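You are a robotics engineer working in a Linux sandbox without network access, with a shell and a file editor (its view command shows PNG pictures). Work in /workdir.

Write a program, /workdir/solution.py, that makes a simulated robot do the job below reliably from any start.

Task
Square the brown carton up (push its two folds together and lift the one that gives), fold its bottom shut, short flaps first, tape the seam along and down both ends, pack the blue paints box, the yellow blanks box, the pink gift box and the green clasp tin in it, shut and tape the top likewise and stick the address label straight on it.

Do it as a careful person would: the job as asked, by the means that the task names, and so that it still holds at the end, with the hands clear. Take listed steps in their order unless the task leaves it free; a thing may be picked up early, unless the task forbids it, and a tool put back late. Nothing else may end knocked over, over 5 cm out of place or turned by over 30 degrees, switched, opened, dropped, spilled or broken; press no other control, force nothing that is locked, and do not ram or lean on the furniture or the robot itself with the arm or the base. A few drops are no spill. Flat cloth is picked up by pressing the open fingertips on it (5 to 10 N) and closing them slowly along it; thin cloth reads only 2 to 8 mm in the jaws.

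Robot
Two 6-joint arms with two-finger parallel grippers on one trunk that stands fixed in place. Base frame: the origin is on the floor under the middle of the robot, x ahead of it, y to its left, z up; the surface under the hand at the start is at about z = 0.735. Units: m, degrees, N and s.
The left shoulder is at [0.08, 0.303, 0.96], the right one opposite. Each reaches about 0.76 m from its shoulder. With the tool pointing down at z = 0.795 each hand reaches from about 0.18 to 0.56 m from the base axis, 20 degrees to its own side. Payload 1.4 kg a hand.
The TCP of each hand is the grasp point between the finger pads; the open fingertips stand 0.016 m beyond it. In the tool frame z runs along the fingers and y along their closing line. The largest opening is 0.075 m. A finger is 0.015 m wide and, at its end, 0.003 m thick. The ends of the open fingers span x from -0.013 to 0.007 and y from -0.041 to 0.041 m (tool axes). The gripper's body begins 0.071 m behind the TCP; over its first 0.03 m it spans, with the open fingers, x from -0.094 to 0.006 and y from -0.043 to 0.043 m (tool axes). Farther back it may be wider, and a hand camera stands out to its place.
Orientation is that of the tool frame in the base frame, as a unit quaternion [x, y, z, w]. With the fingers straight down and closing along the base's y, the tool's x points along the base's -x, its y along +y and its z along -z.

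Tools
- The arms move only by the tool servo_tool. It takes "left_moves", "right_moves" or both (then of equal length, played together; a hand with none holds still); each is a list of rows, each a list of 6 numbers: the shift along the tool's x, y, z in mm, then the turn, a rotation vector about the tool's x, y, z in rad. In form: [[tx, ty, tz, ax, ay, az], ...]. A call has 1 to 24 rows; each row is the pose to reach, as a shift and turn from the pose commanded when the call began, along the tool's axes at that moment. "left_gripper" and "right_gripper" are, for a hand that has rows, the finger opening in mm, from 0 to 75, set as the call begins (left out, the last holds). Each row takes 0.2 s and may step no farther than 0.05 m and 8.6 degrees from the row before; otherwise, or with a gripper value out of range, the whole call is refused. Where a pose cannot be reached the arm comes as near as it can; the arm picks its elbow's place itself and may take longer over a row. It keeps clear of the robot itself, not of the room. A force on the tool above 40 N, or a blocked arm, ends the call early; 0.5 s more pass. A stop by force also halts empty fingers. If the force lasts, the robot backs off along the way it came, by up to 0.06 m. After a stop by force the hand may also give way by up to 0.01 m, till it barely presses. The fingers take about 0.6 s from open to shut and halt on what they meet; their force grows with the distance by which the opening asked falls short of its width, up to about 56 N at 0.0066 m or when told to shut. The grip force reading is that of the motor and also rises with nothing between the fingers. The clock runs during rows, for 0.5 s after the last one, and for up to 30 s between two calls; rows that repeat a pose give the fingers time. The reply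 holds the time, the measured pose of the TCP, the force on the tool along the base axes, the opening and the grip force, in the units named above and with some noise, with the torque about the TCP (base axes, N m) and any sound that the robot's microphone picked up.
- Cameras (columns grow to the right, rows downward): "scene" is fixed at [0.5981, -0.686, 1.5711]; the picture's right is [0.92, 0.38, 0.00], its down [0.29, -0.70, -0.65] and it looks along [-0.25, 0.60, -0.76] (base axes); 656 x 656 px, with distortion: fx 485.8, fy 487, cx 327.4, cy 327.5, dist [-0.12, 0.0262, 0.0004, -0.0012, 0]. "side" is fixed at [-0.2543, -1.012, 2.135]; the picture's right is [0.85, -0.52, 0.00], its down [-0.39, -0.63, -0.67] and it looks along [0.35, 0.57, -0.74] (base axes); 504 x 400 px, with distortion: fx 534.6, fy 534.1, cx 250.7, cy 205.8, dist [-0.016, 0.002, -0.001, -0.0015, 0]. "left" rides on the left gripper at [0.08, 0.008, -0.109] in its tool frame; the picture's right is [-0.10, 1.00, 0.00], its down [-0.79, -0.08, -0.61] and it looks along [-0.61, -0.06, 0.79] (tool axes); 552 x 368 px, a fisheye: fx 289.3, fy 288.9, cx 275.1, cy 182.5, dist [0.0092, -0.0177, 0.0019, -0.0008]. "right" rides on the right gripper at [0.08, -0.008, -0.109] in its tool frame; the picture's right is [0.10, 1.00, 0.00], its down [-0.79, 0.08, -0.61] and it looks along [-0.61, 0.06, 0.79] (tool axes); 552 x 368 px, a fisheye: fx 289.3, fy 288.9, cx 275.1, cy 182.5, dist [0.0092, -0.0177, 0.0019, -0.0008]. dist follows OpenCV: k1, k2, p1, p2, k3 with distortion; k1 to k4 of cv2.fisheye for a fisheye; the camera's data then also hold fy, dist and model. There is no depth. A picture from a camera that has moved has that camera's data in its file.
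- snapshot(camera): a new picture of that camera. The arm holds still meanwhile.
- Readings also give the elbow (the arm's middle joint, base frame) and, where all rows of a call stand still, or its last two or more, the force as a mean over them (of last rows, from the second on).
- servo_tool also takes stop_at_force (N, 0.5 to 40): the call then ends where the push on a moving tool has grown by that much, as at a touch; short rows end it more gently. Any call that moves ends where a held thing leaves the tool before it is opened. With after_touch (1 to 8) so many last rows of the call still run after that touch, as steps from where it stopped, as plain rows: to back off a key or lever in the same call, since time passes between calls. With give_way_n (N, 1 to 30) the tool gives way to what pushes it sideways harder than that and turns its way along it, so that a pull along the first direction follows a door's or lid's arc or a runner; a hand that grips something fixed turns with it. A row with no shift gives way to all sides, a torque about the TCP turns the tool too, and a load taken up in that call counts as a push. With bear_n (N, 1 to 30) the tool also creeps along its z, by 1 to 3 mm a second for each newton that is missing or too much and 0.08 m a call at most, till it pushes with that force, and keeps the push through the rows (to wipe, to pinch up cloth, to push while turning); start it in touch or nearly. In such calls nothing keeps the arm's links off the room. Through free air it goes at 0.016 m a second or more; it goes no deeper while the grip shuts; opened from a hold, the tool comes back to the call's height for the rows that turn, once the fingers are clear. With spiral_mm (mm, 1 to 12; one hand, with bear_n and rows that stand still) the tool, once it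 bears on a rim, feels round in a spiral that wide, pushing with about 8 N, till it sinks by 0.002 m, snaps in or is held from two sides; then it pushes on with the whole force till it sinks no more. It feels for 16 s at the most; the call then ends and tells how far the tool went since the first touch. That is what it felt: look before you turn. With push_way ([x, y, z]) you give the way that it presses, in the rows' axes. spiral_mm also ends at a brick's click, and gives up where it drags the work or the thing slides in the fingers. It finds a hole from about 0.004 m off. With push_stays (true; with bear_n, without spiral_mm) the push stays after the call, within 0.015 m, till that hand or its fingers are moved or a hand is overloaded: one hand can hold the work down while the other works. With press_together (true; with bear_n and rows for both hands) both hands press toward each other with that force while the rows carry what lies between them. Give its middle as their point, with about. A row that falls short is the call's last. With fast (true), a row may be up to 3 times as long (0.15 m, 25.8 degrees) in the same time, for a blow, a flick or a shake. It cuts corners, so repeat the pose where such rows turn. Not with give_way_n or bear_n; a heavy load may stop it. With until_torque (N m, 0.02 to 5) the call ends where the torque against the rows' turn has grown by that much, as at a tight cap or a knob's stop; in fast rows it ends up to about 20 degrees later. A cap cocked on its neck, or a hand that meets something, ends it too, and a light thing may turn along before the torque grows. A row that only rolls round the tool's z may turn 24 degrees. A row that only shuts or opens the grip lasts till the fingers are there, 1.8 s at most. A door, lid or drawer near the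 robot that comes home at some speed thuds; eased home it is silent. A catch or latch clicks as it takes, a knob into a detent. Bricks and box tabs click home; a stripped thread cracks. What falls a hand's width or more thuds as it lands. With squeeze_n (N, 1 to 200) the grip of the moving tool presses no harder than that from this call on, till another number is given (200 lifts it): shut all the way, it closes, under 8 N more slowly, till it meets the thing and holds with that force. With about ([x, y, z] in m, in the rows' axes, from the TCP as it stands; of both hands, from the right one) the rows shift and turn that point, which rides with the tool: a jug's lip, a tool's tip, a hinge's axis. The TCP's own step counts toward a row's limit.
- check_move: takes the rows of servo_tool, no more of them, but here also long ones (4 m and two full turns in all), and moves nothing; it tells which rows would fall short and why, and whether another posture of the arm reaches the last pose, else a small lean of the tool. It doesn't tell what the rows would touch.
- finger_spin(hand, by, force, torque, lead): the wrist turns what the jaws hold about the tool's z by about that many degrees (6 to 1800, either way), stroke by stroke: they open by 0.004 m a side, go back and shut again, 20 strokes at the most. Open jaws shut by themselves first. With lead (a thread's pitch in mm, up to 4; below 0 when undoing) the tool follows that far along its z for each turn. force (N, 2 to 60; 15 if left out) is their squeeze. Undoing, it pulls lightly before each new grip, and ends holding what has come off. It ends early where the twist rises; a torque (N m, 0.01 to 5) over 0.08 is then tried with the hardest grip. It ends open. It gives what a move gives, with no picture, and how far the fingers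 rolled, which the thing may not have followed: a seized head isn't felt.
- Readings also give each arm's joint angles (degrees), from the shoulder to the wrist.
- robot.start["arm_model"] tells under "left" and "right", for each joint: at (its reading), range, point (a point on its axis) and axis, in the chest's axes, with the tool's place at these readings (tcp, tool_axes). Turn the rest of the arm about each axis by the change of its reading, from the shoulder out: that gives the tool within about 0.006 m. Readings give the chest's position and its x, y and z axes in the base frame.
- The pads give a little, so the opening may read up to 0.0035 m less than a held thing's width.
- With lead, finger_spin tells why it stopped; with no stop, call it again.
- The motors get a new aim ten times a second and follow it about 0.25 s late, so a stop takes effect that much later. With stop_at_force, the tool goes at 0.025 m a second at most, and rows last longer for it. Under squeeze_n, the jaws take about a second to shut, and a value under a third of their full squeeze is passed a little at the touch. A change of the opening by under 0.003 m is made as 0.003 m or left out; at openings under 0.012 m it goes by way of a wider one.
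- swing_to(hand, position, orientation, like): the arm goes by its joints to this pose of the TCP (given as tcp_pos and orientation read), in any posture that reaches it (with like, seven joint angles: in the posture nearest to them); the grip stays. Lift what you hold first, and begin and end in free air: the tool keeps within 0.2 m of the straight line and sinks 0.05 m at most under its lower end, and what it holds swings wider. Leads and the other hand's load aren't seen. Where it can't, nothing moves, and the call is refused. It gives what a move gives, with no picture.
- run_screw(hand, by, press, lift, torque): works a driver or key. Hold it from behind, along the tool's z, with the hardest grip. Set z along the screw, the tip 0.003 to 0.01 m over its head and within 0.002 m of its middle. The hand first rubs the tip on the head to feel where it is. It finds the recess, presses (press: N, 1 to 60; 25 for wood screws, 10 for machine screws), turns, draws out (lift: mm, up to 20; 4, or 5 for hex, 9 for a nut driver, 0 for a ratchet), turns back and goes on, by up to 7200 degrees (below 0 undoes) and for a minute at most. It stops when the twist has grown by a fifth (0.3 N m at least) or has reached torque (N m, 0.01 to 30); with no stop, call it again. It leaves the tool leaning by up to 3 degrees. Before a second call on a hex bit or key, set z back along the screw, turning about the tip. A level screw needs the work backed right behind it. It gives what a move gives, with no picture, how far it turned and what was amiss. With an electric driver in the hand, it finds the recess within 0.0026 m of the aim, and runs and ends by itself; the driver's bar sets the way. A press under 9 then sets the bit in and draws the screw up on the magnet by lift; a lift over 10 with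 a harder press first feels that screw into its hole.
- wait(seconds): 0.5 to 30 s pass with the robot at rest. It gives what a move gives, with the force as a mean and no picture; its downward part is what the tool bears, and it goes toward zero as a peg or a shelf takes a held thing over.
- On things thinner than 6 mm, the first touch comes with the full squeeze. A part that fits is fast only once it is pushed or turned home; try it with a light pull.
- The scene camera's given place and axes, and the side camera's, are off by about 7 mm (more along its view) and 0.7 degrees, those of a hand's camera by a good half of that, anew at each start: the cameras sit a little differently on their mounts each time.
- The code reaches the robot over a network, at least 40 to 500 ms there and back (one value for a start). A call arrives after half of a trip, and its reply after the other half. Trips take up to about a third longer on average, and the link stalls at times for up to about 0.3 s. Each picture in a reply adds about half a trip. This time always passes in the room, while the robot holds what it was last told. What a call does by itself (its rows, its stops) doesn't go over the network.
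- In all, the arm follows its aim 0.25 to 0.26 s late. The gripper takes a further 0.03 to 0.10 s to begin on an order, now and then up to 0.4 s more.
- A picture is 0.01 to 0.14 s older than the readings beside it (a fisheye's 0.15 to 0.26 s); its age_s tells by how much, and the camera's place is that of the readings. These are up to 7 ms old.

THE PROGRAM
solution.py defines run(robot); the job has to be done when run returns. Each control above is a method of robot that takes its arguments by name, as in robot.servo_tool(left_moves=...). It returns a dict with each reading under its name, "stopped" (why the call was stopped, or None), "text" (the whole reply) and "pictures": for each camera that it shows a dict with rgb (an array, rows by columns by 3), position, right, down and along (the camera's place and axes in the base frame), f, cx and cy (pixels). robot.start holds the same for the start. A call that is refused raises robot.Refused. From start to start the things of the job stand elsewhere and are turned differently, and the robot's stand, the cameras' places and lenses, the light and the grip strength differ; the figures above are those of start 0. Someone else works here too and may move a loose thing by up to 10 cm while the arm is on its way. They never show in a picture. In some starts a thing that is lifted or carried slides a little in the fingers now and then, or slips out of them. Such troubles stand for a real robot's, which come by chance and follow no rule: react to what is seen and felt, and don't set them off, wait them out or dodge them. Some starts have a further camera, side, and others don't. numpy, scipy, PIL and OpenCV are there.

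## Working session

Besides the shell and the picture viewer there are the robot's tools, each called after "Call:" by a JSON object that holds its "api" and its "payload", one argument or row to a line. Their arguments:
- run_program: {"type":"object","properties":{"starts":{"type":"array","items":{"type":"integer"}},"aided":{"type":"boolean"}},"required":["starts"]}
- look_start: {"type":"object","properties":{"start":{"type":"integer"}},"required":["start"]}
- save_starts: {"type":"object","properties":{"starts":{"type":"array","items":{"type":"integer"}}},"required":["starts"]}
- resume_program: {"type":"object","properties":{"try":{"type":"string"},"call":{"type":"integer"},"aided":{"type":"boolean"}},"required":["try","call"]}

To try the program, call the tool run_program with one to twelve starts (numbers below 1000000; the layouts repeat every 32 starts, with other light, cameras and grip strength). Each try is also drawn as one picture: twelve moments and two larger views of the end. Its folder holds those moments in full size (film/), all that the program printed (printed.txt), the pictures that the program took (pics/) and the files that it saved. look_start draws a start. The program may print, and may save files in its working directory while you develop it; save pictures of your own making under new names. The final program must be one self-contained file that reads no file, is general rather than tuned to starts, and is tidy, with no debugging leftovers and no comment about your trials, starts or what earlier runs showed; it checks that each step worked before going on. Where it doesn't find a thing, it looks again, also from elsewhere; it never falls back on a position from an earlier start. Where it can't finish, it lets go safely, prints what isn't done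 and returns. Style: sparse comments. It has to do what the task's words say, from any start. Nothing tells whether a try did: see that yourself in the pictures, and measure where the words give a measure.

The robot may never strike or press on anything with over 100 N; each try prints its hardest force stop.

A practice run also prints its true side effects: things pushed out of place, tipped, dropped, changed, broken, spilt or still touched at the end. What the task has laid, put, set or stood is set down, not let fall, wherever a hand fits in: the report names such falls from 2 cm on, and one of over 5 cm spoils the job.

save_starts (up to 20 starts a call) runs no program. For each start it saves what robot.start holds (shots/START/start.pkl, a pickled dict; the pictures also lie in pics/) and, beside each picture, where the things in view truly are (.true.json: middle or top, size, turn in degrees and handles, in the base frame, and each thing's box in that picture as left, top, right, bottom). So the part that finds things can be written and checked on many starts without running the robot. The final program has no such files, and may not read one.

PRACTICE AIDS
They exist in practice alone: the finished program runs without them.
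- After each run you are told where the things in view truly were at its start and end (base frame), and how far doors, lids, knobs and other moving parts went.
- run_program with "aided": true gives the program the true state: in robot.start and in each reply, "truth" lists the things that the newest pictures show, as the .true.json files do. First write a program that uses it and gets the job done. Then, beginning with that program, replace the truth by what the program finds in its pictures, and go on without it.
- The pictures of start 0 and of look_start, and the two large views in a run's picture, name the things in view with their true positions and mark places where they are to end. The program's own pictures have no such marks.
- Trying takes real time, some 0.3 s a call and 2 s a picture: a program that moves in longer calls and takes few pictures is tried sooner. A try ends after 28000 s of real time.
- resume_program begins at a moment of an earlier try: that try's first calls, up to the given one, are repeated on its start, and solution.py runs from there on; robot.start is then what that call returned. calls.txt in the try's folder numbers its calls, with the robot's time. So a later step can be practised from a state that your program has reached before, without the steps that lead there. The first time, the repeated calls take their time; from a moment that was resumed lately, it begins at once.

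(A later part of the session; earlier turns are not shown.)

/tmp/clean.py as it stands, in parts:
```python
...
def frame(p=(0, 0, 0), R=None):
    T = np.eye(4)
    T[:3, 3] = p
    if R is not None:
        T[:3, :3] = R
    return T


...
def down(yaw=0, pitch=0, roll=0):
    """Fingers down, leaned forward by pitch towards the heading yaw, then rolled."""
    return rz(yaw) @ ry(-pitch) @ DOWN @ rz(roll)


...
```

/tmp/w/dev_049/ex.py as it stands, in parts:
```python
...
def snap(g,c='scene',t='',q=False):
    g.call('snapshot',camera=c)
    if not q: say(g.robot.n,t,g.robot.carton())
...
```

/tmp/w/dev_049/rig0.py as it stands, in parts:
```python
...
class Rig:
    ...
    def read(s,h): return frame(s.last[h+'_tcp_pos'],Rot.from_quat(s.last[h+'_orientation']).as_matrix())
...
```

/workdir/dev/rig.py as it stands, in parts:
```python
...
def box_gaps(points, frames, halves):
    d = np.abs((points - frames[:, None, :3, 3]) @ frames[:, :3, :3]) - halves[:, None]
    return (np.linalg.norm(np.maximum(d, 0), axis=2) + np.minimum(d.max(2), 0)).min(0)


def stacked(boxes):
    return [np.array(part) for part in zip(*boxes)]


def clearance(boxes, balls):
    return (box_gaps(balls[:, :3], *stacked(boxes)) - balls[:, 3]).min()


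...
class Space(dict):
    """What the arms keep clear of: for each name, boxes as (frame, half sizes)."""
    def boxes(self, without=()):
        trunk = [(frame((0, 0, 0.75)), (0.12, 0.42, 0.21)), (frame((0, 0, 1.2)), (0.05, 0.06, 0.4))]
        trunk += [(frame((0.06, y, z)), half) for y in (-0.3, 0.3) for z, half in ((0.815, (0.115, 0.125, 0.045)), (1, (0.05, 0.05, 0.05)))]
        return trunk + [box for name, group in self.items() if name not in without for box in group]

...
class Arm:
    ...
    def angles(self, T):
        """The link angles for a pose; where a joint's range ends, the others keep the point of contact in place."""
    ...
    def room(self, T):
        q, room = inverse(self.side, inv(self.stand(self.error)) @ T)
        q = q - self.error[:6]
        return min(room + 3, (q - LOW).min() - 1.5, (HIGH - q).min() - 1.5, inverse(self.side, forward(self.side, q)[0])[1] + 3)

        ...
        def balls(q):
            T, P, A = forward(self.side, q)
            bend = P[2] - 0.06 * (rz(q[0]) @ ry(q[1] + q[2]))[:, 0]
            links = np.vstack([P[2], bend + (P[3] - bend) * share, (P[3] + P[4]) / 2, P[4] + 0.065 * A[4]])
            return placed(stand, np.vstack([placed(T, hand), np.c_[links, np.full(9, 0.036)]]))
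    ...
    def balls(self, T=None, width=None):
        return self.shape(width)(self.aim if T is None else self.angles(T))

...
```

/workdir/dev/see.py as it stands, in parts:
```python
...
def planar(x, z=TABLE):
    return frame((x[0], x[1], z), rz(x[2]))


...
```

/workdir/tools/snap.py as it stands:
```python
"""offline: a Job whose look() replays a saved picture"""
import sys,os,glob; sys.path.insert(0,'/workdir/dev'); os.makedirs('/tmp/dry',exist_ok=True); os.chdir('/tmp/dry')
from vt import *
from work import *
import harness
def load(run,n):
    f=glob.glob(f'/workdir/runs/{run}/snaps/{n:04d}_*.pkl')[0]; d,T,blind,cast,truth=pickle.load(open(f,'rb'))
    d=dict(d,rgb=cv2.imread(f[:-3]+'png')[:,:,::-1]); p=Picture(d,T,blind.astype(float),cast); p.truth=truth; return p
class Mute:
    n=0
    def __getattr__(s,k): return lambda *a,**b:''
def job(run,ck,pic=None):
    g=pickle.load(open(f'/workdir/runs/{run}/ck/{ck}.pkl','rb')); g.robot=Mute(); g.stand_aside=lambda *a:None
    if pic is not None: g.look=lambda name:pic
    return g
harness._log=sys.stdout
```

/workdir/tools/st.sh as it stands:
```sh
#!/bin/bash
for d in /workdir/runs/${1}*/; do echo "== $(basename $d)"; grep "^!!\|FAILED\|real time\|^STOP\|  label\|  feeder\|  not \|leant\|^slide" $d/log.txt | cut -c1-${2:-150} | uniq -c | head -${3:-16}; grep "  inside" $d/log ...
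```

Call:
{"api": "run_program", "payload": {
  "starts": [293,294,299,306,303,314],
  "aided": true
}}

```text
start 293: the program ran to its end; ended at 1506 s after 923 calls; force stops 1, the hardest at 40 N; side effects: none; picture: runs/106_start293/film.png
truly, at the start (base frame, m): brown carton middle [0.39, -0.026, 0.737], turned -63.0 degrees; blue paints box middle [0.416, 0.391, 0.754], turned -98.0 degrees; brown carton inside top [0.35, -0.046, 0.813], turned -63.0 degrees; yellow blanks box middle [0.274, 0.345, 0.752], turned -63.0 degrees; pink gift box middle [0.387, 0.171, 0.749], turned 169.0 degrees; green clasp tin middle [0.338, -0.509, 0.752], turned 127.0 degrees; address label middle [0.533, 0.211, 0.81], turned -83.0 degrees; brown carton front bottom flap middle [0.311, -0.066, 0.737], turned to 0.0 degrees (shut 90.0, open 0.0); brown carton back bottom flap middle [0.38, -0.2, 0.746], turned to 0.0 degrees (shut 90.0, open 0.0); brown carton left bottom flap middle [0.298, -0.033, 0.743], turned to 0.0 degrees (shut 90.0, open 0.0); brown carton right bottom flap middle [0.399, -0.229, 0.739], turned to -0.0 degrees (shut 90.0, open 0.0); brown carton back wall middle [0.459, -0.159, 0.746], turned to 178.0 degrees (shut 90.0, open 0.0); brown carton left wall middle [0.374, 0.005, 0.743], turned to 2.0 degrees (shut 90.0, open 0.0); brown carton left top flap middle [0.449, 0.044, 0.743], turned to 0.0 degrees (shut 90.0, open 0.0); label feeder middle [0.559, 0.214, 0.772], turned -83.0 degrees; brown carton front top flap middle [0.469, 0.015, 0.737], turned to 0.0 degrees (shut 90.0, open 0.0)
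truly, at the end (base frame, m): brown carton middle [0.362, -0.028, 0.787], turned 112.0 degrees; address label middle [0.458, 0.011, 0.84], turned -159.0 degrees; brown carton right top flap middle [0.405, 0.069, 0.834], turned to 90.0 degrees (shut 90.0, open 0.0); brown carton right wall middle [0.391, 0.104, 0.787], turned to 90.5 degrees (shut 90.0, open 0.0); red tape gun middle [0.459, -0.337, 0.764], turned -2.0 degrees; brown carton front top flap middle [0.398, -0.013, 0.838], turned to 90.1 degrees (shut 90.0, open 0.0); brown carton back top flap middle [0.47, 0.015, 0.838], turned to 90.3 degrees (shut 90.0, open 0.0); label feeder middle [0.559, 0.215, 0.772], turned -84.0 degrees; brown carton back wall middle [0.505, 0.029, 0.787], turned to 89.5 degrees (shut 90.0, open 0.0); brown carton left top flap middle [0.462, -0.067, 0.833], turned to 91.9 degrees (shut 90.0, open 0.0); brown carton left wall middle [0.477, -0.103, 0.787], turned to 90.5 degrees (shut 90.0, open 0.0)
truly, parts that move: brown carton front bottom flap turns from 90 (shut) to 0 (open) degrees: 0 at the start, -7.9 to 90.4 on the way, 90 at the end; brown carton back bottom flap turns from 90 (shut) to 0 (open) degrees: 0 at the start, -15.7 to 90.5 on the way, 90 at the end; brown carton left bottom flap turns from 90 (shut) to 0 (open) degrees: 0 at the start, 0 to 172 on the way, 89.7 at the end; brown carton right bottom flap turns from 90 (shut) to 0 (open) degrees: -0 at the start, -0.4 to 172 on the way, 89.7 at the end; brown carton back wall turns from 90 (shut) to 0 (open) degrees: 178 at the start, 45 to 178 on the way, 89.5 at the end; brown carton left wall turns from 90 (shut) to 0 (open) degrees: 2 at the start, 2 to 135 on the way, 90.5 at the end; brown carton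 left top flap turns from 90 (shut) to 0 (open) degrees: 0 at the start, 0 to 172 on the way, 91.9 at the end; brown carton front top flap turns from 90 (shut) to 0 (open) degrees: 0 at the start, -15 to 90.3 on the way, 90.1 at the end
The carton is packed, sealed and labelled.

start 294: the program ran to its end; ended at 1558 s after 902 calls; force stops 0; side effects: none; picture: runs/106_start294/film.png
truly, at the start (base frame, m): blue paints box middle [0.506, 0.427, 0.754], turned 167.0 degrees; brown carton inside top [0.489, 0.224, 0.813], turned -83.0 degrees; yellow blanks box middle [0.409, 0.4, 0.752], turned -86.0 degrees; pink gift box middle [0.446, 0.547, 0.749], turned 120.0 degrees; green clasp tin middle [0.581, -0.476, 0.752], turned 93.0 degrees; address label middle [0.62, 0.466, 0.81], turned -98.0 degrees; brown carton back bottom flap middle [0.463, 0.069, 0.746], turned to 0.0 degrees (shut 90.0, open 0.0); brown carton right bottom flap middle [0.471, 0.035, 0.739], turned to -0.0 degrees (shut 90.0, open 0.0); brown carton left bottom flap middle [0.444, 0.253, 0.743], turned to 0.0 degrees (shut 90.0, open 0.0); brown carton front bottom flap middle [0.445, 0.218, 0.737], turned to 0.0 degrees (shut 90.0, open 0.0); brown carton left wall middle [0.529, 0.264, 0.743], turned to 2.0 degrees (shut 90.0, open 0.0); brown carton back wall middle [0.551, 0.08, 0.746], turned to 178.0 degrees (shut 90.0, open 0.0); brown carton right wall middle [0.556, 0.045, 0.739], turned to 2.0 degrees (shut 90.0, open 0.0); brown carton left top flap middle [0.613, 0.274, 0.743], turned to 0.0 degrees (shut 90.0, open 0.0); label feeder middle [0.646, 0.462, 0.772], turned -98.0 degrees; brown carton front top flap middle [0.621, 0.24, 0.737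], turned to 0.0 degrees (shut 90.0, open 0.0)
truly, at the end (base frame, m): brown carton middle [0.354, -0.022, 0.787], turned 113.0 degrees; address label middle [0.447, 0.017, 0.84], turned -157.0 degrees; brown carton right top flap middle [0.395, 0.073, 0.834], turned to 90.0 degrees (shut 90.0, open 0.0); brown carton right wall middle [0.381, 0.108, 0.787], turned to 92.0 degrees (shut 90.0, open 0.0); brown carton left top flap middle [0.456, -0.062, 0.833], turned to 92.3 degrees (shut 90.0, open 0.0); brown carton front top flap middle [0.389, -0.007, 0.838], turned to 90.2 degrees (shut 90.0, open 0.0); brown carton left wall middle [0.469, -0.097, 0.787], turned to 92.0 degrees (shut 90.0, open 0.0); brown carton back top flap middle [0.462, 0.018, 0.838], turned to 90.3 degrees (shut 90.0, open 0.0); red tape gun middle [0.551, -0.28, 0.764], turned 11.0 degrees; brown carton back wall middle [0.497, 0.033, 0.787], turned to 88.0 degrees (shut 90.0, open 0.0)
truly, parts that move: brown carton back bottom flap turns from 90 (shut) to 0 (open) degrees: 0 at the start, -15.7 to 90.4 on the way, 90 at the end; brown carton right bottom flap turns from 90 (shut) to 0 (open) degrees: -0 at the start, -0 to 172 on the way, 89.7 at the end; brown carton left bottom flap turns from 90 (shut) to 0 (open) degrees: 0 at the start, 0 to 168.3 on the way, 89.7 at the end; brown carton front bottom flap turns from 90 (shut) to 0 (open) degrees: 0 at the start, -7.9 to 90.4 on the way, 90 at the end; brown carton left wall turns from 90 (shut) to 0 (open) degrees: 2 at the start, 2 to 135 on the way, 92 at the end; brown carton back wall turns from 90 (shut) to 0 (open) degrees: 178 at the start, 45 to 178 on the way, 88 at the end; brown carton right wall turns from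 90 (shut) to 0 (open) degrees: 2 at the start, 2 to 135 on the way, 92 at the end; brown carton left top flap turns from 90 (shut) to 0 (open) degrees: 0 at the start, 0 to 172 on the way, 92.3 at the end
The carton is packed, sealed and labelled.

start 299: the program ran to its end; ended at 181 s after 108 calls; force stops 0; side effects: none; picture: runs/106_start299/film.png
truly, at the start (base frame, m): brown carton middle [0.295, 0.013, 0.737], turned -86.0 degrees; blue paints box middle [0.349, 0.197, 0.754], turned -11.0 degrees; brown carton inside top [0.251, 0.01, 0.813], turned -86.0 degrees; yellow blanks box middle [0.243, 0.219, 0.752], turned 103.0 degrees; pink gift box middle [0.292, 0.339, 0.749], turned 42.0 degrees; green clasp tin middle [0.435, -0.545, 0.752], turned 89.0 degrees; address label middle [0.591, 0.169, 0.81], turned -78.0 degrees; brown carton left top flap middle [0.378, 0.054, 0.743], turned to 0.0 degrees (shut 90.0, open 0.0); brown carton left wall middle [0.293, 0.048, 0.743], turned to 2.0 degrees (shut 90.0, open 0.0); brown carton back wall middle [0.305, -0.137, 0.746], turned to 178.0 degrees (shut 90.0, open 0.0); brown carton back bottom flap middle [0.216, -0.142, 0.746], turned to 0.0 degrees (shut 90.0, open 0.0); brown carton front top flap middle [0.384, 0.019, 0.737], turned to 0.0 degrees (shut 90.0, open 0.0); brown carton right wall middle [0.307, -0.172, 0.739], turned to 2.0 degrees (shut 90.0, open 0.0); brown carton right bottom flap middle [0.222, -0.177, 0.739], turned to -0.0 degrees (shut 90.0, open 0.0); brown carton left bottom flap middle [0.208, 0.043, 0.743], turned to 0.0 degrees (shut 90.0, open 0.0); brown carton back top flap middle [0.393, -0.131, 0.746], turned to 0.0 degrees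 (shut 90.0, open 0.0)
truly, at the end (base frame, m): blue paints box middle [0.446, 0.372, 0.754], turned 10.0 degrees; brown carton inside top [0.251, 0.01, 0.813], turned -86.0 degrees; yellow blanks box middle [0.243, 0.219, 0.752], turned 103.0 degrees; pink gift box middle [0.292, 0.339, 0.749], turned 42.0 degrees; green clasp tin middle [0.435, -0.545, 0.752], turned 89.0 degrees; address label middle [0.591, 0.169, 0.81], turned -78.0 degrees; brown carton left wall middle [0.293, 0.048, 0.743], turned to 2.0 degrees (shut 90.0, open 0.0); brown carton left top flap middle [0.378, 0.054, 0.743], turned to 0.0 degrees (shut 90.0, open 0.0); brown carton left bottom flap middle [0.208, 0.043, 0.743], turned to 0.0 degrees (shut 90.0, open 0.0); brown carton front top flap middle [0.384, 0.019, 0.737], turned to 0.0 degrees (shut 90.0, open 0.0); brown carton front bottom flap middle [0.207, 0.007, 0.737], turned to 0.0 degrees (shut 90.0, open 0.0); label feeder middle [0.616, 0.175, 0.772], turned -78.0 degrees
truly, parts that move: brown carton left top flap turns from 90 (shut) to 0 (open) degrees: 0 at the start, 0 to 0 on the way, 0 at the end; brown carton left wall turns from 90 (shut) to 0 (open) degrees: 2 at the start, 2 to 2 on the way, 2 at the end; brown carton back wall turns from 90 (shut) to 0 (open) degrees: 178 at the start, 178 to 178 on the way, 178 at the end; brown carton back bottom flap turns from 90 (shut) to 0 (open) degrees: 0 at the start, 0 to 0 on the way, 0 at the end; brown carton front top flap turns from 90 (shut) to 0 (open) degrees: 0 at the start, 0 to 0 on the way, 0 at the end; brown carton right wall turns from 90 (shut) to 0 (open) degrees: 2 at the start, 2 to 2 on the way, 2 at the end; brown carton right bottom flap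 turns from 90 (shut) to 0 (open) degrees: -0 at the start, -0 to -0 on the way, -0 at the end; brown carton left bottom flap turns from 90 (shut) to 0 (open) degrees: 0 at the start, 0 to 0 on the way, 0 at the end
Stopped because the yellow blanks box is out of reach. Not done: making room; squaring the carton; shutting and taping the bottom; turning the carton upright; packing; shutting and taping the top; putting the tape gun back; labelling.

start 306: the program ran to its end; ended at 1518 s after 914 calls; force stops 0; side effects: none; picture: runs/106_start306/film.png
truly, at the start (base frame, m): blue paints box middle [0.6, 0.363, 0.754], turned -25.0 degrees; brown carton inside top [0.457, -0.013, 0.813], turned -97.0 degrees; yellow blanks box middle [0.484, 0.146, 0.752], turned -179.0 degrees; pink gift box middle [0.582, 0.172, 0.749], turned -119.0 degrees; green clasp tin middle [0.443, -0.55, 0.752], turned 140.0 degrees; address label middle [0.709, 0.227, 0.81], turned -88.0 degrees; brown carton back bottom flap middle [0.395, -0.156, 0.746], turned to 0.0 degrees (shut 90.0, open 0.0); brown carton right bottom flap middle [0.395, -0.192, 0.739], turned to -0.0 degrees (shut 90.0, open 0.0); brown carton back wall middle [0.484, -0.167, 0.746], turned to 178.0 degrees (shut 90.0, open 0.0); brown carton front bottom flap middle [0.413, -0.007, 0.737], turned to 0.0 degrees (shut 90.0, open 0.0); brown carton right wall middle [0.479, -0.202, 0.739], turned to 2.0 degrees (shut 90.0, open 0.0); brown carton left bottom flap middle [0.421, 0.027, 0.743], turned to 0.0 degrees (shut 90.0, open 0.0); brown carton left wall middle [0.505, 0.017, 0.743], turned to 2.0 degrees (shut 90.0, open 0.0); brown carton back top flap middle [0.572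, -0.177, 0.746], turned to 0.0 degrees (shut 90.0, open 0.0); brown carton right top flap middle [0.564, -0.212, 0.739], turned to -0.0 degrees (shut 90.0, open 0.0); brown carton front top flap middle [0.59, -0.028, 0.737], turned to 0.0 degrees (shut 90.0, open 0.0)
truly, at the end (base frame, m): brown carton middle [0.357, -0.027, 0.787], turned 113.0 degrees; address label middle [0.456, 0.012, 0.84], turned -157.0 degrees; brown carton left top flap middle [0.457, -0.065, 0.833], turned to 91.5 degrees (shut 90.0, open 0.0); brown carton front top flap middle [0.392, -0.012, 0.838], turned to 90.1 degrees (shut 90.0, open 0.0); brown carton left wall middle [0.472, -0.1, 0.787], turned to 90.5 degrees (shut 90.0, open 0.0); brown carton back top flap middle [0.463, 0.018, 0.838], turned to 90.2 degrees (shut 90.0, open 0.0); red tape gun middle [0.587, -0.358, 0.764], turned 6.0 degrees; brown carton back wall middle [0.499, 0.033, 0.787], turned to 89.5 degrees (shut 90.0, open 0.0)
truly, parts that move: brown carton back bottom flap turns from 90 (shut) to 0 (open) degrees: 0 at the start, -15.7 to 90.5 on the way, 90 at the end; brown carton right bottom flap turns from 90 (shut) to 0 (open) degrees: -0 at the start, -0 to 172 on the way, 89.7 at the end; brown carton back wall turns from 90 (shut) to 0 (open) degrees: 178 at the start, 45 to 178 on the way, 89.5 at the end; brown carton front bottom flap turns from 90 (shut) to 0 (open) degrees: 0 at the start, -6.8 to 90.4 on the way, 90 at the end; brown carton right wall turns from 90 (shut) to 0 (open) degrees: 2 at the start, 2 to 135 on the way, 90.6 at the end; brown carton left bottom flap turns from 90 (shut) to 0 (open) degrees: 0 at the start, 0 to 172 on the way, 89.7 at the end; brown carton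 left wall turns from 90 (shut) to 0 (open) degrees: 2 at the start, 2 to 135 on the way, 90.5 at the end; brown carton back top flap turns from 90 (shut) to 0 (open) degrees: 0 at the start, -14.9 to 90.4 on the way, 90.2 at the end
The carton is packed, sealed and labelled.

start 303: the program ran to its end; ended at 1301 s after 880 calls; force stops 0; side effects: none; picture: runs/106_start303/film.png
truly, at the start (base frame, m): blue paints box middle [0.721, 0.328, 0.754], turned -168.0 degrees; brown carton inside top [0.434, 0.215, 0.813], turned -85.0 degrees; yellow blanks box middle [0.428, 0.571, 0.752], turned 84.0 degrees; pink gift box middle [0.444, 0.447, 0.749], turned -104.0 degrees; green clasp tin middle [0.407, -0.383, 0.752], turned -133.0 degrees; address label middle [0.564, 0.503, 0.81], turned -117.0 degrees; brown carton back bottom flap middle [0.402, 0.062, 0.746], turned to 0.0 degrees (shut 90.0, open 0.0); brown carton right bottom flap middle [0.409, 0.028, 0.739], turned to -0.0 degrees (shut 90.0, open 0.0); brown carton back wall middle [0.491, 0.069, 0.746], turned to 178.0 degrees (shut 90.0, open 0.0); brown carton right wall middle [0.494, 0.034, 0.739], turned to 2.0 degrees (shut 90.0, open 0.0); brown carton front bottom flap middle [0.39, 0.212, 0.737], turned to 0.0 degrees (shut 90.0, open 0.0); brown carton left bottom flap middle [0.391, 0.247, 0.743], turned to 0.0 degrees (shut 90.0, open 0.0); brown carton left wall middle [0.476, 0.254, 0.743], turned to 2.0 degrees (shut 90.0, open 0.0); brown carton right top flap middle [0.578, 0.041, 0.739], turned to -0.0 degrees (shut 90.0, open 0.0); brown carton back top flap middle [0.579, 0.077, 0.746], turned to 0.0 degrees (shut 90.0, open 0.0); brown carton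 front top flap middle [0.567, 0.226, 0.737], turned to 0.0 degrees (shut 90.0, open 0.0)
truly, at the end (base frame, m): brown carton middle [0.359, -0.027, 0.787], turned 112.0 degrees; address label middle [0.458, 0.013, 0.84], turned -154.0 degrees; brown carton left top flap middle [0.459, -0.066, 0.833], turned to 91.1 degrees (shut 90.0, open 0.0); brown carton front top flap middle [0.394, -0.012, 0.838], turned to 90.2 degrees (shut 90.0, open 0.0); brown carton left wall middle [0.473, -0.102, 0.787], turned to 91.1 degrees (shut 90.0, open 0.0); brown carton back top flap middle [0.467, 0.015, 0.838], turned to 90.2 degrees (shut 90.0, open 0.0); brown carton back wall middle [0.502, 0.029, 0.787], turned to 88.9 degrees (shut 90.0, open 0.0); label feeder middle [0.587, 0.491, 0.772], turned -117.0 degrees
truly, parts that move: brown carton back bottom flap turns from 90 (shut) to 0 (open) degrees: 0 at the start, -14.9 to 90.5 on the way, 90 at the end; brown carton right bottom flap turns from 90 (shut) to 0 (open) degrees: -0 at the start, -0 to 172 on the way, 89.7 at the end; brown carton back wall turns from 90 (shut) to 0 (open) degrees: 178 at the start, 45 to 178 on the way, 88.9 at the end; brown carton right wall turns from 90 (shut) to 0 (open) degrees: 2 at the start, 2 to 135 on the way, 91.1 at the end; brown carton front bottom flap turns from 90 (shut) to 0 (open) degrees: 0 at the start, -7.1 to 90.4 on the way, 90 at the end; brown carton left bottom flap turns from 90 (shut) to 0 (open) degrees: 0 at the start, 0 to 172 on the way, 89.7 at the end; brown carton left wall turns from 90 (shut) to 0 (open) degrees: 2 at the start, 2 to 135 on the way, 91.1 at the end; brown carton right top flap turns from 90 (shut) to 0 (open) degrees: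 -0 at the start, -0.2 to 112.1 on the way, 89.8 at the end
The carton is packed, sealed and labelled.

start 314: the program ran to its end; ended at 1598 s after 901 calls; force stops 0; side effects: none; picture: runs/106_start314/film.png
truly, at the start (base frame, m): blue paints box middle [0.368, 0.474, 0.754], turned -3.0 degrees; brown carton inside top [0.384, 0.145, 0.813], turned -100.0 degrees; yellow blanks box middle [0.394, 0.348, 0.752], turned 116.0 degrees; pink gift box middle [0.612, 0.247, 0.749], turned -141.0 degrees; green clasp tin middle [0.389, -0.404, 0.752], turned 13.0 degrees; address label middle [0.556, 0.391, 0.81], turned -94.0 degrees; brown carton back bottom flap middle [0.314, 0.005, 0.746], turned to 0.0 degrees (shut 90.0, open 0.0); brown carton right bottom flap middle [0.312, -0.03, 0.739], turned to -0.0 degrees (shut 90.0, open 0.0); brown carton back wall middle [0.402, -0.01, 0.746], turned to 178.0 degrees (shut 90.0, open 0.0); brown carton front bottom flap middle [0.341, 0.153, 0.737], turned to 0.0 degrees (shut 90.0, open 0.0); brown carton back top flap middle [0.489, -0.026, 0.746], turned to 0.0 degrees (shut 90.0, open 0.0); brown carton left bottom flap middle [0.351, 0.187, 0.743], turned to 0.0 degrees (shut 90.0, open 0.0); brown carton left wall middle [0.434, 0.172, 0.743], turned to 2.0 degrees (shut 90.0, open 0.0); brown carton front top flap middle [0.516, 0.122, 0.737], turned to 0.0 degrees (shut 90.0, open 0.0); red tape gun middle [0.425, -0.277, 0.764], turned 7.0 degrees; brown carton left top flap middle [0.518, 0.157, 0.743], turned to 0.0 degrees (shut 90.0, open 0.0)
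truly, at the end (base frame, m): brown carton middle [0.357, -0.03, 0.787], turned 112.0 degrees; address label middle [0.451, 0.006, 0.84], turned -158.0 degrees; brown carton front top flap middle [0.392, -0.016, 0.838], turned to 90.1 degrees (shut 90.0, open 0.0); brown carton back top flap middle [0.465, 0.011, 0.838], turned to 90.2 degrees (shut 90.0, open 0.0); label feeder middle [0.582, 0.39, 0.772], turned -94.0 degrees; brown carton back wall middle [0.5, 0.025, 0.787], turned to 88.9 degrees (shut 90.0, open 0.0); red tape gun middle [0.424, -0.276, 0.764], turned 7.0 degrees
truly, parts that move: brown carton back bottom flap turns from 90 (shut) to 0 (open) degrees: 0 at the start, -15.5 to 90.6 on the way, 90 at the end; brown carton right bottom flap turns from 90 (shut) to 0 (open) degrees: -0 at the start, -0 to 172 on the way, 89.7 at the end; brown carton back wall turns from 90 (shut) to 0 (open) degrees: 178 at the start, 45 to 178 on the way, 88.9 at the end; brown carton front bottom flap turns from 90 (shut) to 0 (open) degrees: 0 at the start, -7.7 to 90.5 on the way, 90 at the end; brown carton back top flap turns from 90 (shut) to 0 (open) degrees: 0 at the start, -15.4 to 90.4 on the way, 90.2 at the end; brown carton left bottom flap turns from 90 (shut) to 0 (open) degrees: 0 at the start, 0 to 172 on the way, 89.7 at the end; brown carton left wall turns from 90 (shut) to 0 (open) degrees: 2 at the start, 2 to 135 on the way, 91.1 at the end; brown carton front top flap turns from 90 (shut) to 0 (open) degrees: 0 at the start, -16.2 to 90.3 on the way, 90.1 at the end
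The carton is packed, sealed and labelled.
```

```bash
cd /workdir; for r in 293 294 306 303 314; do tools/st.sh 106_start$r 170 14; done; grep -v "sighting\|^  File\|^    \|^Trace\|^rig\|^$" runs/106_start299/log.txt | cut -c1-210 | head -40; ls runs/106_start299/ck
```

```text
== 106_start293
      1 STOP stopped in row 7 (left hand): the force on the tool passed its limit at 40 N (the readings are from after the stop); the commanded pose is now the measured one
      1 !! square_up () the force on the tool passed its limit at 40 N (the readings are from after the stop)
      1   feeder 0.001202457245173199 1.0
      1   label [ 0.    -0.027] -1.8448502935685127 1.0 60 0.9777777777777777
      1 real time 1564
blue 54 yellow 54 pink 54 green 39 
== 106_start294
      1   feeder 0.030425502628038104 1.0
      1   label [ 0.002 -0.025] -0.6520927627112343 1.0 91 0.9743589743589743
      1 real time 1671
blue 76 yellow 29 pink 18 green 38 
== 106_start306
      1   not pink (array([ 0.565,  0.28 , -2.365]), np.float64(0.45), 40, np.float64(0.8))
      1   [571] servo_tool None ['the right forearm leant on something, up to 5 N']
      1   [572] servo_tool None ['the right forearm leant on something, up to 5 N']
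      1   feeder 0.024334768099444255 1.0
      1   label [-0.003 -0.029] 0.926979653592582 1.0 59 0.7818181818181819
      1 real time 1615
blue 86 yellow 28 pink 54 green 38 
== 106_start303
      1 slide blue [-0.09  -0.004  0.   ] [-1.855 73.219 42.568 29.29   2.562 86.703]
      1   not gun (array([  0.693,  -0.204, -10.221]), np.float64(0.48), 76, np.float64(0.73))
      1   feeder 0.016006662882864474 1.0
      1   label [ 0.    -0.031] 3.575023728642279 1.0 78 0.9795918367346939
      1 real time 1423
blue 50 yellow 25 pink 17 green 37 
== 106_start314
      1   not pink (array([ 0.609,  0.246, 38.639]), np.float64(0.61), 34, np.float64(0.97))
      1   not pink (array([ 0.609,  0.248, 48.531]), np.float64(0.35), 12, np.float64(0.97))
      1   not pink (array([ 0.609,  0.246, 38.925]), np.float64(0.95), 21, np.float64(0.96))
      1 slide pink [-0.078  0.046  0.   ] [-10.066  58.655  67.897  34.105   1.288  85.54 ]
      1   feeder 0.05664704825196947 1.0
      1   label [-0.002 -0.023] -0.5964873507336677 1.0 78 0.9795918367346939
      1 real time 1663
blue 93 yellow 35 pink 86 green 35 
##### finding the things 0
5 saw flat [ 0.286 -0.069  3.617] 0.98/193 err [-14.2  -7.3   0.2]
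73 saw flat [ 0.286 -0.069  3.631] 0.98/193 err [-14.2  -7.4   0.2]
  adjusted [ 0.286 -0.065  3.528] misses [0.4 0.1 1.3 0.8 0.7 0.9 0.6 0.7 0.7 0.8 0.5 1.1 1.5 0.5 1.4 0.7 1.1 0.9 0.9 0.8] prior 27.0
75 saw label [ 0.577  0.165 12.749] 0.94/165 err [-14.   -4.1   0.7]
75 saw gun [  0.41  -0.4  -11.65] 0.95/275 err [-13.9  -1.7   0.4]
75 saw blue [  0.336   0.192 -10.526] 0.97/61 err [-13.   -5.5   0.5]
75 saw yellow [  0.23    0.215 -76.976] 1.00/41 err [-13.2  -4.4   0. ]
75 saw pink [ 0.28   0.333 42.924] 0.97/29 err [-12.3  -6.4   0.9]
75 saw green [ 0.421 -0.547  0.   ] 0.93/63 err [-13.9  -1.8   0. ]
== checkpoint 75 finding the things
##### making room 75
plan [ 0.44 -0.02 10.  ] [   0.28   -0.56 -110.  ]
81 saw blue [  0.335   0.195 -10.781] 1.00/126 err [-14.2  -1.5   0.2]
87 took blue 0.0446 [-0.001  0.002 -0.002]
99 saw blue [ 0.433  0.371 10.054] 0.77/99 err [-13.   -1.3   0.1]
!! slide ('yellow',) the yellow blanks box is out of reach
!! slide ('yellow',) the yellow blanks box is out of reach
!! slide ('yellow',) the yellow blanks box is out of reach
FAILED making room the yellow blanks box is out of reach Traceback (most recent call last):
During handling of the above exception, another exception occurred:
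real time 159
75.pkl
```

```bash
cd /workdir; grep -B14 -A22 "^STOP" runs/106_start293/log.txt | grep -v "^  File\|^    " | cut -c1-170 | head -40; grep -n "raise_fold" runs/106_start293/trace.txt | head -22 | cut -c1-190; cat > /tmp/a6.py <<'E'
exec(open('/workdir/tools/snap.py').read())
g=job('106_start299',75); L=g.L; g.space.pop('blue'); x=g.seen['yellow']; print(x,L.error[:6],L.error[14:19])
old=[(frame((0, 0, 0.75)), (0.12, 0.42, 0.21))]+[(frame((0.06, y, 0.815)), (0.1, 0.11, 0.04)) for y in (-0.3, 0.3)]
for lean in (10,0,-12,-25):
  for yaw in (0,180):
    T=planar(x)@tip((0,0,.009),down(yaw,lean)); b=L.balls(T,.072)
    d=box_gaps(b[:,:3],*stacked(Space().boxes()))-b[:,3]
    print(lean,yaw,round(L.room(T)),L.angles(T).round(),'new',round(d.min(),3),d.argmin()-len(b),b[d.argmin()],'old',round(clearance(old,b),3),{k:round(clearance(v,b),3) for k,v in g.space.items() if clearance(v,b)<.02 and k!='yellow'})
E
python3 /tmp/a6.py
```

```text
plan [ 0.415 -0.02  20.   ] [ 0.43 -0.44 65.  ]
82 saw pink [  0.382   0.169 -10.873] 1.00/106 err [-4.9 -2.   0.1]
87 took pink 0.0482 [-0.001  0.001 -0.002]
98 saw pink [0.529 0.371 8.355] 1.00/106 err [-2.7 -0.3  0.4]
102 saw gun [ 0.487 -0.331 -2.036] 0.86/127 err [-7.5 -4.4 -0. ]
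108 took gun 0.022 [ 0.001 -0.001 -0.001]
120 saw gun [ 0.43  -0.438 65.839] 0.68/104 err [-5.6 -2.3 -0.2]
== checkpoint 120 making room
##### squaring the carton 120
123 saw flat [ 0.418 -0.095 27.534] 1.00/264 err [-6.8 -2.5  0.2]
132 saw flat [ 0.421 -0.027 19.599] 1.00/247 err [-7.2 -2.3  0.3]
135 carton [ 0.421 -0.026] [ 20. -87.   0.   0.   0.   0.] 1.00/131/1.0 1.00/80/0.7 | 
138 saw flat [ 0.421 -0.027 19.617] 1.00/239 err [-7.2 -2.4  0.3]
  [143] servo_tool stopped in row 7 (left hand): the force on the tool passed its limit at 40 N (the readings are from after the stop); the commanded pose is now the meas
STOP stopped in row 7 (left hand): the force on the tool passed its limit at 40 N (the readings are from after the stop); the commanded pose is now the measured one
!! square_up () the force on the tool passed its limit at 40 N (the readings are from after the stop)
ine 263, in send
rig.Failure: the force on the tool passed its limit at 40 N (the readings are from after the stop)

153 carton [ 0.418 -0.018] [ 20. -87.   0.   0.   0.   0.] 1.00/131/1.0 1.00/77/0.6 | 
156 saw flat [ 0.419 -0.019 19.668] 1.00/238 err [-7.7 -3.   0.3]
161 touch l lag [-1.  2. -0.] P [ 2. -7. -4.] r lag [-0.  5.  1.] P [-1.  3. -1.] 
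162 (14, np.float64(0.006), np.float64(0.002)) l lag [-0. -0.  1.] P [  5. -14.  -3.] r lag [-1.  8.  3.] P [-4. 10.  4.] 
163 (18, np.float64(0.01), np.float64(0.017)) l lag [ 1. -1.  1.] P [  6. -17.  -2.] r lag [-4. 10.  6.] P [-4. 14.  3.] 
164 (22, np.float64(0.014), np.float64(0.03)) l lag [ 3. -3.  2.] P [  7. -19.  -0.] r lag [-5. 11. 12.] P [-5. 15.  2.] 
165 25 l lag [ 3. -2.  1.] P [  4. -11.  -1.] r lag [-7.  8. 12.] P [-3. 11. -3.] 
166 45 l lag [ 3. -2.  0.] P [  3. -10.  -1.] r lag [-12.  22.  19.] P [-2.  8. -7.] 
167 65 l lag [ 7. -4.  1.] P [ 1. -5.  1.] r lag [-15.  23.  12.] P [-0.  3. -5.] 
168 85 l lag [ 8. -5.  1.] P [-0. -2.  2.] r lag [-15.  19.   3.] P [-0.  1. -3.] 
169 100 l lag [10. -5.  1.] P [-1. -1.  2.] r lag [-14.   9.  -5.] P [ 0.  3. -3.] 
170 110 l lag [ 9. -5.  0.] P [-1.  0.  2.] r lag [-16.  -0. -15.] P [-0.  2. -1.] 
171 112 l lag [5. 2. 1.] P [-1. -0. -1.] r lag [-12.   1. -14.] P [-0.  1. -2.] 
172 125 l lag [1. 1. 1.] P [ 0. -1. -1.] r lag [-14. -13.  -9.] P [ 0.  4. -5.] 
96:139 140 square_up/raise_fold/travel r 25 ok q [ -1.  73.  44.  80.  36. -26.] dq [ 0.3  1.6 -1.4  0.6  0.2 -0.2] push [0. 0. 0.] P [-0.1 -0.5 -0.5] F [-2.9  0.6 -0.9] lag 5 w 0.0079
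97:139 140 square_up/raise_fold/travel l 25 ok q [ -3.  27. 134.   3. -35. -28.] dq [ 0.1 -0.3  0.3  0.3  0.6 -0.1] push [0. 0. 0.] P [ 0.4 -0.7  0.1] F [0.3 0.8 1.7] lag 8 w 0.0
98:141 141 square_up/raise_fold/move l 4 ok q [ -3.  35. 134.  -5. -35. -28.] dq [ 0.1 -0.1  0.2  0.6 -0.  -0.2] push [0. 0. 0.] P [ 0.7 -0.8 -0.7] F [-1.2  2.2  5.2] lag 7 w 0.0
99:141 141 square_up/raise_fold/move r 4 ok q [ -1.  76.  45.  76.  36. -26.] dq [ 0.2 -0.1  0.6  0.7  0.4 -0.4] push [0. 0. 0.] P [ 0.9 -0.6  0.5] F [-5.7  0.3  6.5] lag 18 w 0.0079
109:157 158 square_up/raise_fold/travel r 24 ok q [ -1.  71.  47.  78.  36. -25.] dq [ 0.7  0.3  1.3 -0.7  0.3 -0.2] push [0. 0. 0.] P [ 0.9 -2.3  3.3] F [-7.5  1.5  0.2] lag 2 w 0.0079
110:157 158 square_up/raise_fold/travel l 24 ok q [ -2.  27. 135.   3. -35. -27.] dq [-0.  -0.1 -0.1  0.9  0.3  0.1] push [0. 0. 0.] P [ 0.5 -0.5 -0.2] F [0.1 1.3 1.8] lag 8 w 0.0
111:159 159 square_up/raise_fold/move l 4 ok q [ -2.  35. 135.  -5. -35. -27.] dq [ 0.   0.   0.1  0.6  0.1 -0.2] push [0. 0. 0.] P [ 0.4 -0.3 -0.1] F [-0.5  0.9  2.7] lag 6 w 0.0
112:159 159 square_up/raise_fold/move r 4 ok q [ -1.  75.  48.  74.  36. -25.] dq [ 0.5 -0.2  0.6  0.2  0.6 -0.4] push [0. 0. 0.] P [ 0.8 -1.6  1.3] F [-3.1  0.1  3.8] lag 15 w 0.0079
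115:161 161 raise_fold/push_folds/move l 10 ok q [ -4.  35. 134.  -6. -34. -30.] dq [ 0.6  0.2  0.2 -0.1 -0.5  0.3] push [ 1.7 -4.7 -2. ] P [ 2.4 -7.  -4.3] F [-5.5  8.3  6. ] lag 18 w 0.0
116:161 161 raise_fold/push_folds/move r 10 ok q [  1.  73.  52.  70.  36. -23.] dq [ 0.3 -0.4  0.8 -0.7  0.9  0.2] push [-1.7  4.7 -2. ] P [-1.2  3.3 -0.6] F [ 6.7 -5.7 -0.7] lag 25 w 0.007
117:162 162 raise_fold/push_folds/move l 3 ok q [ -4.  35. 134.  -6. -34. -30.] dq [ 0.3  0.1  0.1 -0.3 -0.7 -0. ] push [  4.7 -13.2  -2. ] P [  5. -14.  -3.] F [-8.5 15.6  5.3] lag 50 w 0.0
118:162 162 raise_fold/push_folds/move r 3 ok q [  1.  73.  52.  70.  36. -23.] dq [ 0.6 -0.8  1.3 -1.   1.3  0.5] push [-4.7 13.2  0.5] P [-3.7 10.1  3.8] F [ 10.4 -14.8  -2.2] lag 72 w 0.0
119:163 163 raise_fold/push_folds/move l 3 ok q [ -4.  35. 134.  -6. -34. -30.] dq [ 0.2  0.2 -0.1 -0.4 -0.7 -0. ] push [  6.1 -16.9  -2. ] P [  6.1 -17.1  -2.3] F [-10.1  19.1   5.7] lag 63
120:163 163 raise_fold/push_folds/move r 3 ok q [  1.  71.  52.  72.  36. -23.] dq [ 0.8 -0.9  1.1  0.2  1.5  0.5] push [-6.1 16.9  0.5] P [-4.5 13.6  3.3] F [  6.5 -17.   -0.7] lag 90 w 0.0
121:164 164 raise_fold/push_folds/move l 3 ok q [ -4.  35. 134.  -6. -34. -30.] dq [-0.2  0.3 -0.5 -0.5 -0.7 -0.1] push [  7.4 -20.7  -2. ] P [  6.9 -18.8  -0.4] F [-10.7  19.6   3.9] lag 76
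122:164 164 raise_fold/push_folds/move r 3 ok q [  1.  70.  52.  73.  36. -23.] dq [ 0.8 -1.3  0.9  1.2  1.6  0.5] push [-7.4 20.7  0.5] P [-4.5 14.8  1.8] F [  6.2 -17.4   0.5] lag 91 w 0.0
123:165 165 square_up/raise_fold/move l 3 ok q [ -4.  35. 134.  -6. -34. -30.] dq [-0.1  0.3 -0.5 -0.4 -0.5 -0. ] push [  4.4 -12.4  -2. ] P [  4.  -11.2  -1.1] F [-7.9 13.   5.2] lag 43 w 0
124:165 165 square_up/raise_fold/move r 3 ok q [  2.  63.  57.  73.  37. -21.] dq [ 0.5 -1.1  0.7  1.8  1.8  0.8] push [-4.4 12.4 -2.5] P [-2.6 10.9 -2.6] F [  7.8 -12.7   3.7] lag 56 w 0.00
125:166 166 square_up/raise_fold/move l 4 ok q [ -4.  35. 134.  -6. -34. -30.] dq [-0.1  0.4 -0.5 -0.4 -0.4 -0. ] push [  3.9 -11.   -2. ] P [ 3.4 -9.7 -1. ] F [-5.2 10.6  4.8] lag 37 w 0.0
126:166 166 square_up/raise_fold/move r 4 ok q [  5.  51.  69.  66.  39. -14.] dq [ 1.5 -0.5 -0.8  3.3  4.8  0.8] push [-3.9 11.  -3.9] P [-1.9  7.6 -6.7] F [ 7.2 -6.7  6.9] lag 29 w 0.0079
127:167 167 square_up/raise_fold/move l 4 ok q [ -4.  35. 134.  -6. -34. -30.] dq [-0.5  0.4 -0.5 -1.7 -0.3 -0.2] push [ 2.9 -8.1 -2. ] P [ 1.1 -4.6  1. ] F [-2.5  4.5  0.4] lag 22 w 0.0
128:167 167 square_up/raise_fold/move r 4 ok q [10. 41. 80. 56. 38. -4.] dq [ 1.8  0.1 -0.4  2.   5.1  0.8] push [-2.9  8.1 -4.2] P [-0.5  3.1 -5. ] F [ 6.3 -3.4  4.9] lag 11 w 0.0079
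[  0.23    0.215 -76.976] [-0.141  0.085  0.556  1.759 -0.462 -1.543] [-3.444  1.953  0.525  0.108 -0.238]
10 0 18 [-29.   9. 154.  10.  -8.  48.] new -0.006 -32 [0.181 0.215 0.815 0.012] old 0.009 {}
10 180 -12 [ -23.   11.  151.   23.    8. -116.] new -0.004 -25 [0.183 0.262 0.826 0.012] old 0.011 {}
0 0 25 [-35.  16. 147.  18.  -0.  42.] new -0.003 -32 [0.184 0.202 0.816 0.012] old 0.012 {}
0 180 -3 [ -16.    7.  158.   14.   -0. -116.] new -0.015 -25 [0.172 0.268 0.816 0.012] old -0.0 {}
-12 0 35 [-41.  25. 137.  28.   7.  36.] new 0.0 -32 [0.187 0.188 0.814 0.012] old 0.015 {}
-12 180 8 [  -4.    8.  164.    4.  -12. -108.] new -0.021 -25 [0.166 0.278 0.801 0.012] old -0.006 {'pink': np.float64(0.017)}
-25 0 46 [-45.  36. 126.  40.  13.  30.] new 0.004 -32 [0.191 0.173 0.808 0.012] old 0.023 {}
-25 180 7 [  9.  17. 165.  -4. -25. -94.] new -0.023 -25 [0.164 0.289 0.783 0.012] old -0.008 {'pink': np.float64(0.005)}
```

```bash
cd /workdir; for r in 089_start43 082_start139; do grep "saw yellow\|took yellow\|slide" runs/$r/log.txt | head -4; grep "restage/take/grip" runs/$r/trace.txt | cut -c1-150; done; grep -n "fetch/take/grip\|restage/take/grip" runs/103_start249/trace.txt | cut -c1-150;  grep -n "body" runs/10[3-6]*/log.txt | cut -c1-200 | head
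```

```text
72 saw yellow [  0.227   0.216 -77.59 ] 1.00/58 err [-15.7  -2.6  -0.6]
100 saw yellow [  0.228   0.218 -76.889] 0.85/102 err [-14.7  -1.4   0.1]
105 took yellow 0.049 [-0.     0.    -0.001]
115 saw yellow [  0.23    0.22  -84.682] 0.88/50 err [-16.2  -2.1   0.3]
84 84 restage/take/grip l 4 ok q [-20.  26. 128.  16.   2. -10.] dq [ 0.1  0.2  0.1 -0.2  0.2 -0.3] push [0. 0. 0.] P [-0.3 -0.2  1.4] F [ 1.3 -1.6  4
105 105 restage/take/grip l 4 ok q [-28.   9. 154.  11.  -8.  49.] dq [ 0.   0.4  0.  -0.2 -0.1  0.2] push [0. 0. 0.] P [-0.4  0.1  2.5] F [-0.7 -0.9 
123 123 restage/take/grip l 4 ok q [-27.   9. 154.  12.  -9.  57.] dq [ 0.1  0.4 -0.6  0.4 -0.2  0.4] push [0. 0. 0.] P [-0.   0.1 -1.2] F [-0.4 -0.6 
143 143 restage/take/grip l 4 ok q [-27.  10. 153.  12.  -9.  59.] dq [ 0.3 -0.5 -0.   0.6 -0.3  0.2] push [0. 0. 0.] P [ 0.4 -0.3 -2.5] F [-0.4 -0.1 
163 163 restage/take/grip l 4 ok q [-27.   9. 154.  12.  -9.  58.] dq [ 0.1  0.1  0.2 -0.3 -0.3 -0.3] push [0. 0. 0.] P [-0.1  0.2  1.8] F [-0.8 -0.9 
75 saw yellow [  0.231   0.218 -77.608] 1.00/67 err [-11.6  -1.1  -0.6]
100 saw yellow [  0.232   0.219 -77.165] 0.89/107 err [-10.6  -0.3  -0.2]
105 took yellow 0.049 [-0.    -0.    -0.002]
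117 saw yellow [0.602 0.344 4.487] 0.50/59 err [ 9.4  2.7 -0.5]
85 85 restage/take/grip l 4 ok q [-21.  26. 128.  16.   2. -10.] dq [ 0.   0.2  0.2 -0.2  0.2  0.1] push [0. 0. 0.] P [-0.3 -0.1  1.5] F [ 1.9 -1.8  5
105 105 restage/take/grip l 4 ok q [-28.   9. 154.  11.  -8.  49.] dq [-0.   0.6 -0.  -0.4 -0.2  0.4] push [0. 0. 0.] P [-0.5  0.2  3.4] F [0.7 0.2 4.
478:448 448 restage/take/grip l 4 ok q [ 46.  28. 125.  17.   2.  -8.] dq [-0.1  0.4  0.  -0.4  0.3 -0.3] push [0. 0. 0.] P [-0.2 -0.3  1.7] F [-1.  -
496:470 470 fetch/take/grip l 4 ok q [ 40.  18. 146.  -9.  18. -33.] dq [-0.3  0.2  0.3 -0.5  0.4 -0.1] push [0. 0. 0.] P [-0.3 -0.2  0.8] F [0.5 0.  
513:494 494 restage/take/grip l 4 ok q [  7.  31. 127.  34.   5.  22.] dq [ 0.3  0.4 -0.1 -0.3  0.3  0.1] push [0. 0. 0.] P [ 0.1 -0.8  0.9] F [ 0.9 -
530:515 515 restage/take/grip l 4 ok q [ 17.  18. 142.  12.   5. -29.] dq [-0.3  0.4  0.1 -0.4  0.3 -0.2] push [0. 0. 0.] P [-0.3  0.1  2.4] F [1.  0.
547:536 536 fetch/take/grip l 4 ok q [ 10.  11. 155.  -6.  14. -33.] dq [-0.3  0.6  0.2 -0.6  0.3 -0.4] push [0. 0. 0.] P [-1.2 -0.5  4.4] F [-0.6  0.
566:563 563 restage/take/grip l 4 ok q [ 32.  41. 102.  36.  10. -81.] dq [ 0.1  0.4  0.1 -0.5  0.4  0.3] push [0. 0. 0.] P [-0.  -0.4  1.5] F [1.8 1.
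585:586 586 fetch/take/grip l 4 ok q [ 30.  28. 131.  -8.   0.   0.] dq [-0.2  0.3  0.1 -0.5 -0.4  0.2] push [0. 0. 0.] P [-1.1 -0.1  2. ] F [-1.  -0.
604:611 611 fetch/take/grip r 4 ok q [-23.  30. 122.  24.   9. -63.] dq [ 0.1 -0.   0.7 -0.7  0.2 -0.3] push [0. 0. 0.] P [-0.3  0.1  3.2] F [0.2 0.4 
runs/105_start251/log.txt:276:  [771] servo_tool None ["right hand out of reach, approached as far as the arm can: row 1 (row 1: the arm would meet the robot's body; short by 0.009 m and 1.0 degrees)"
```

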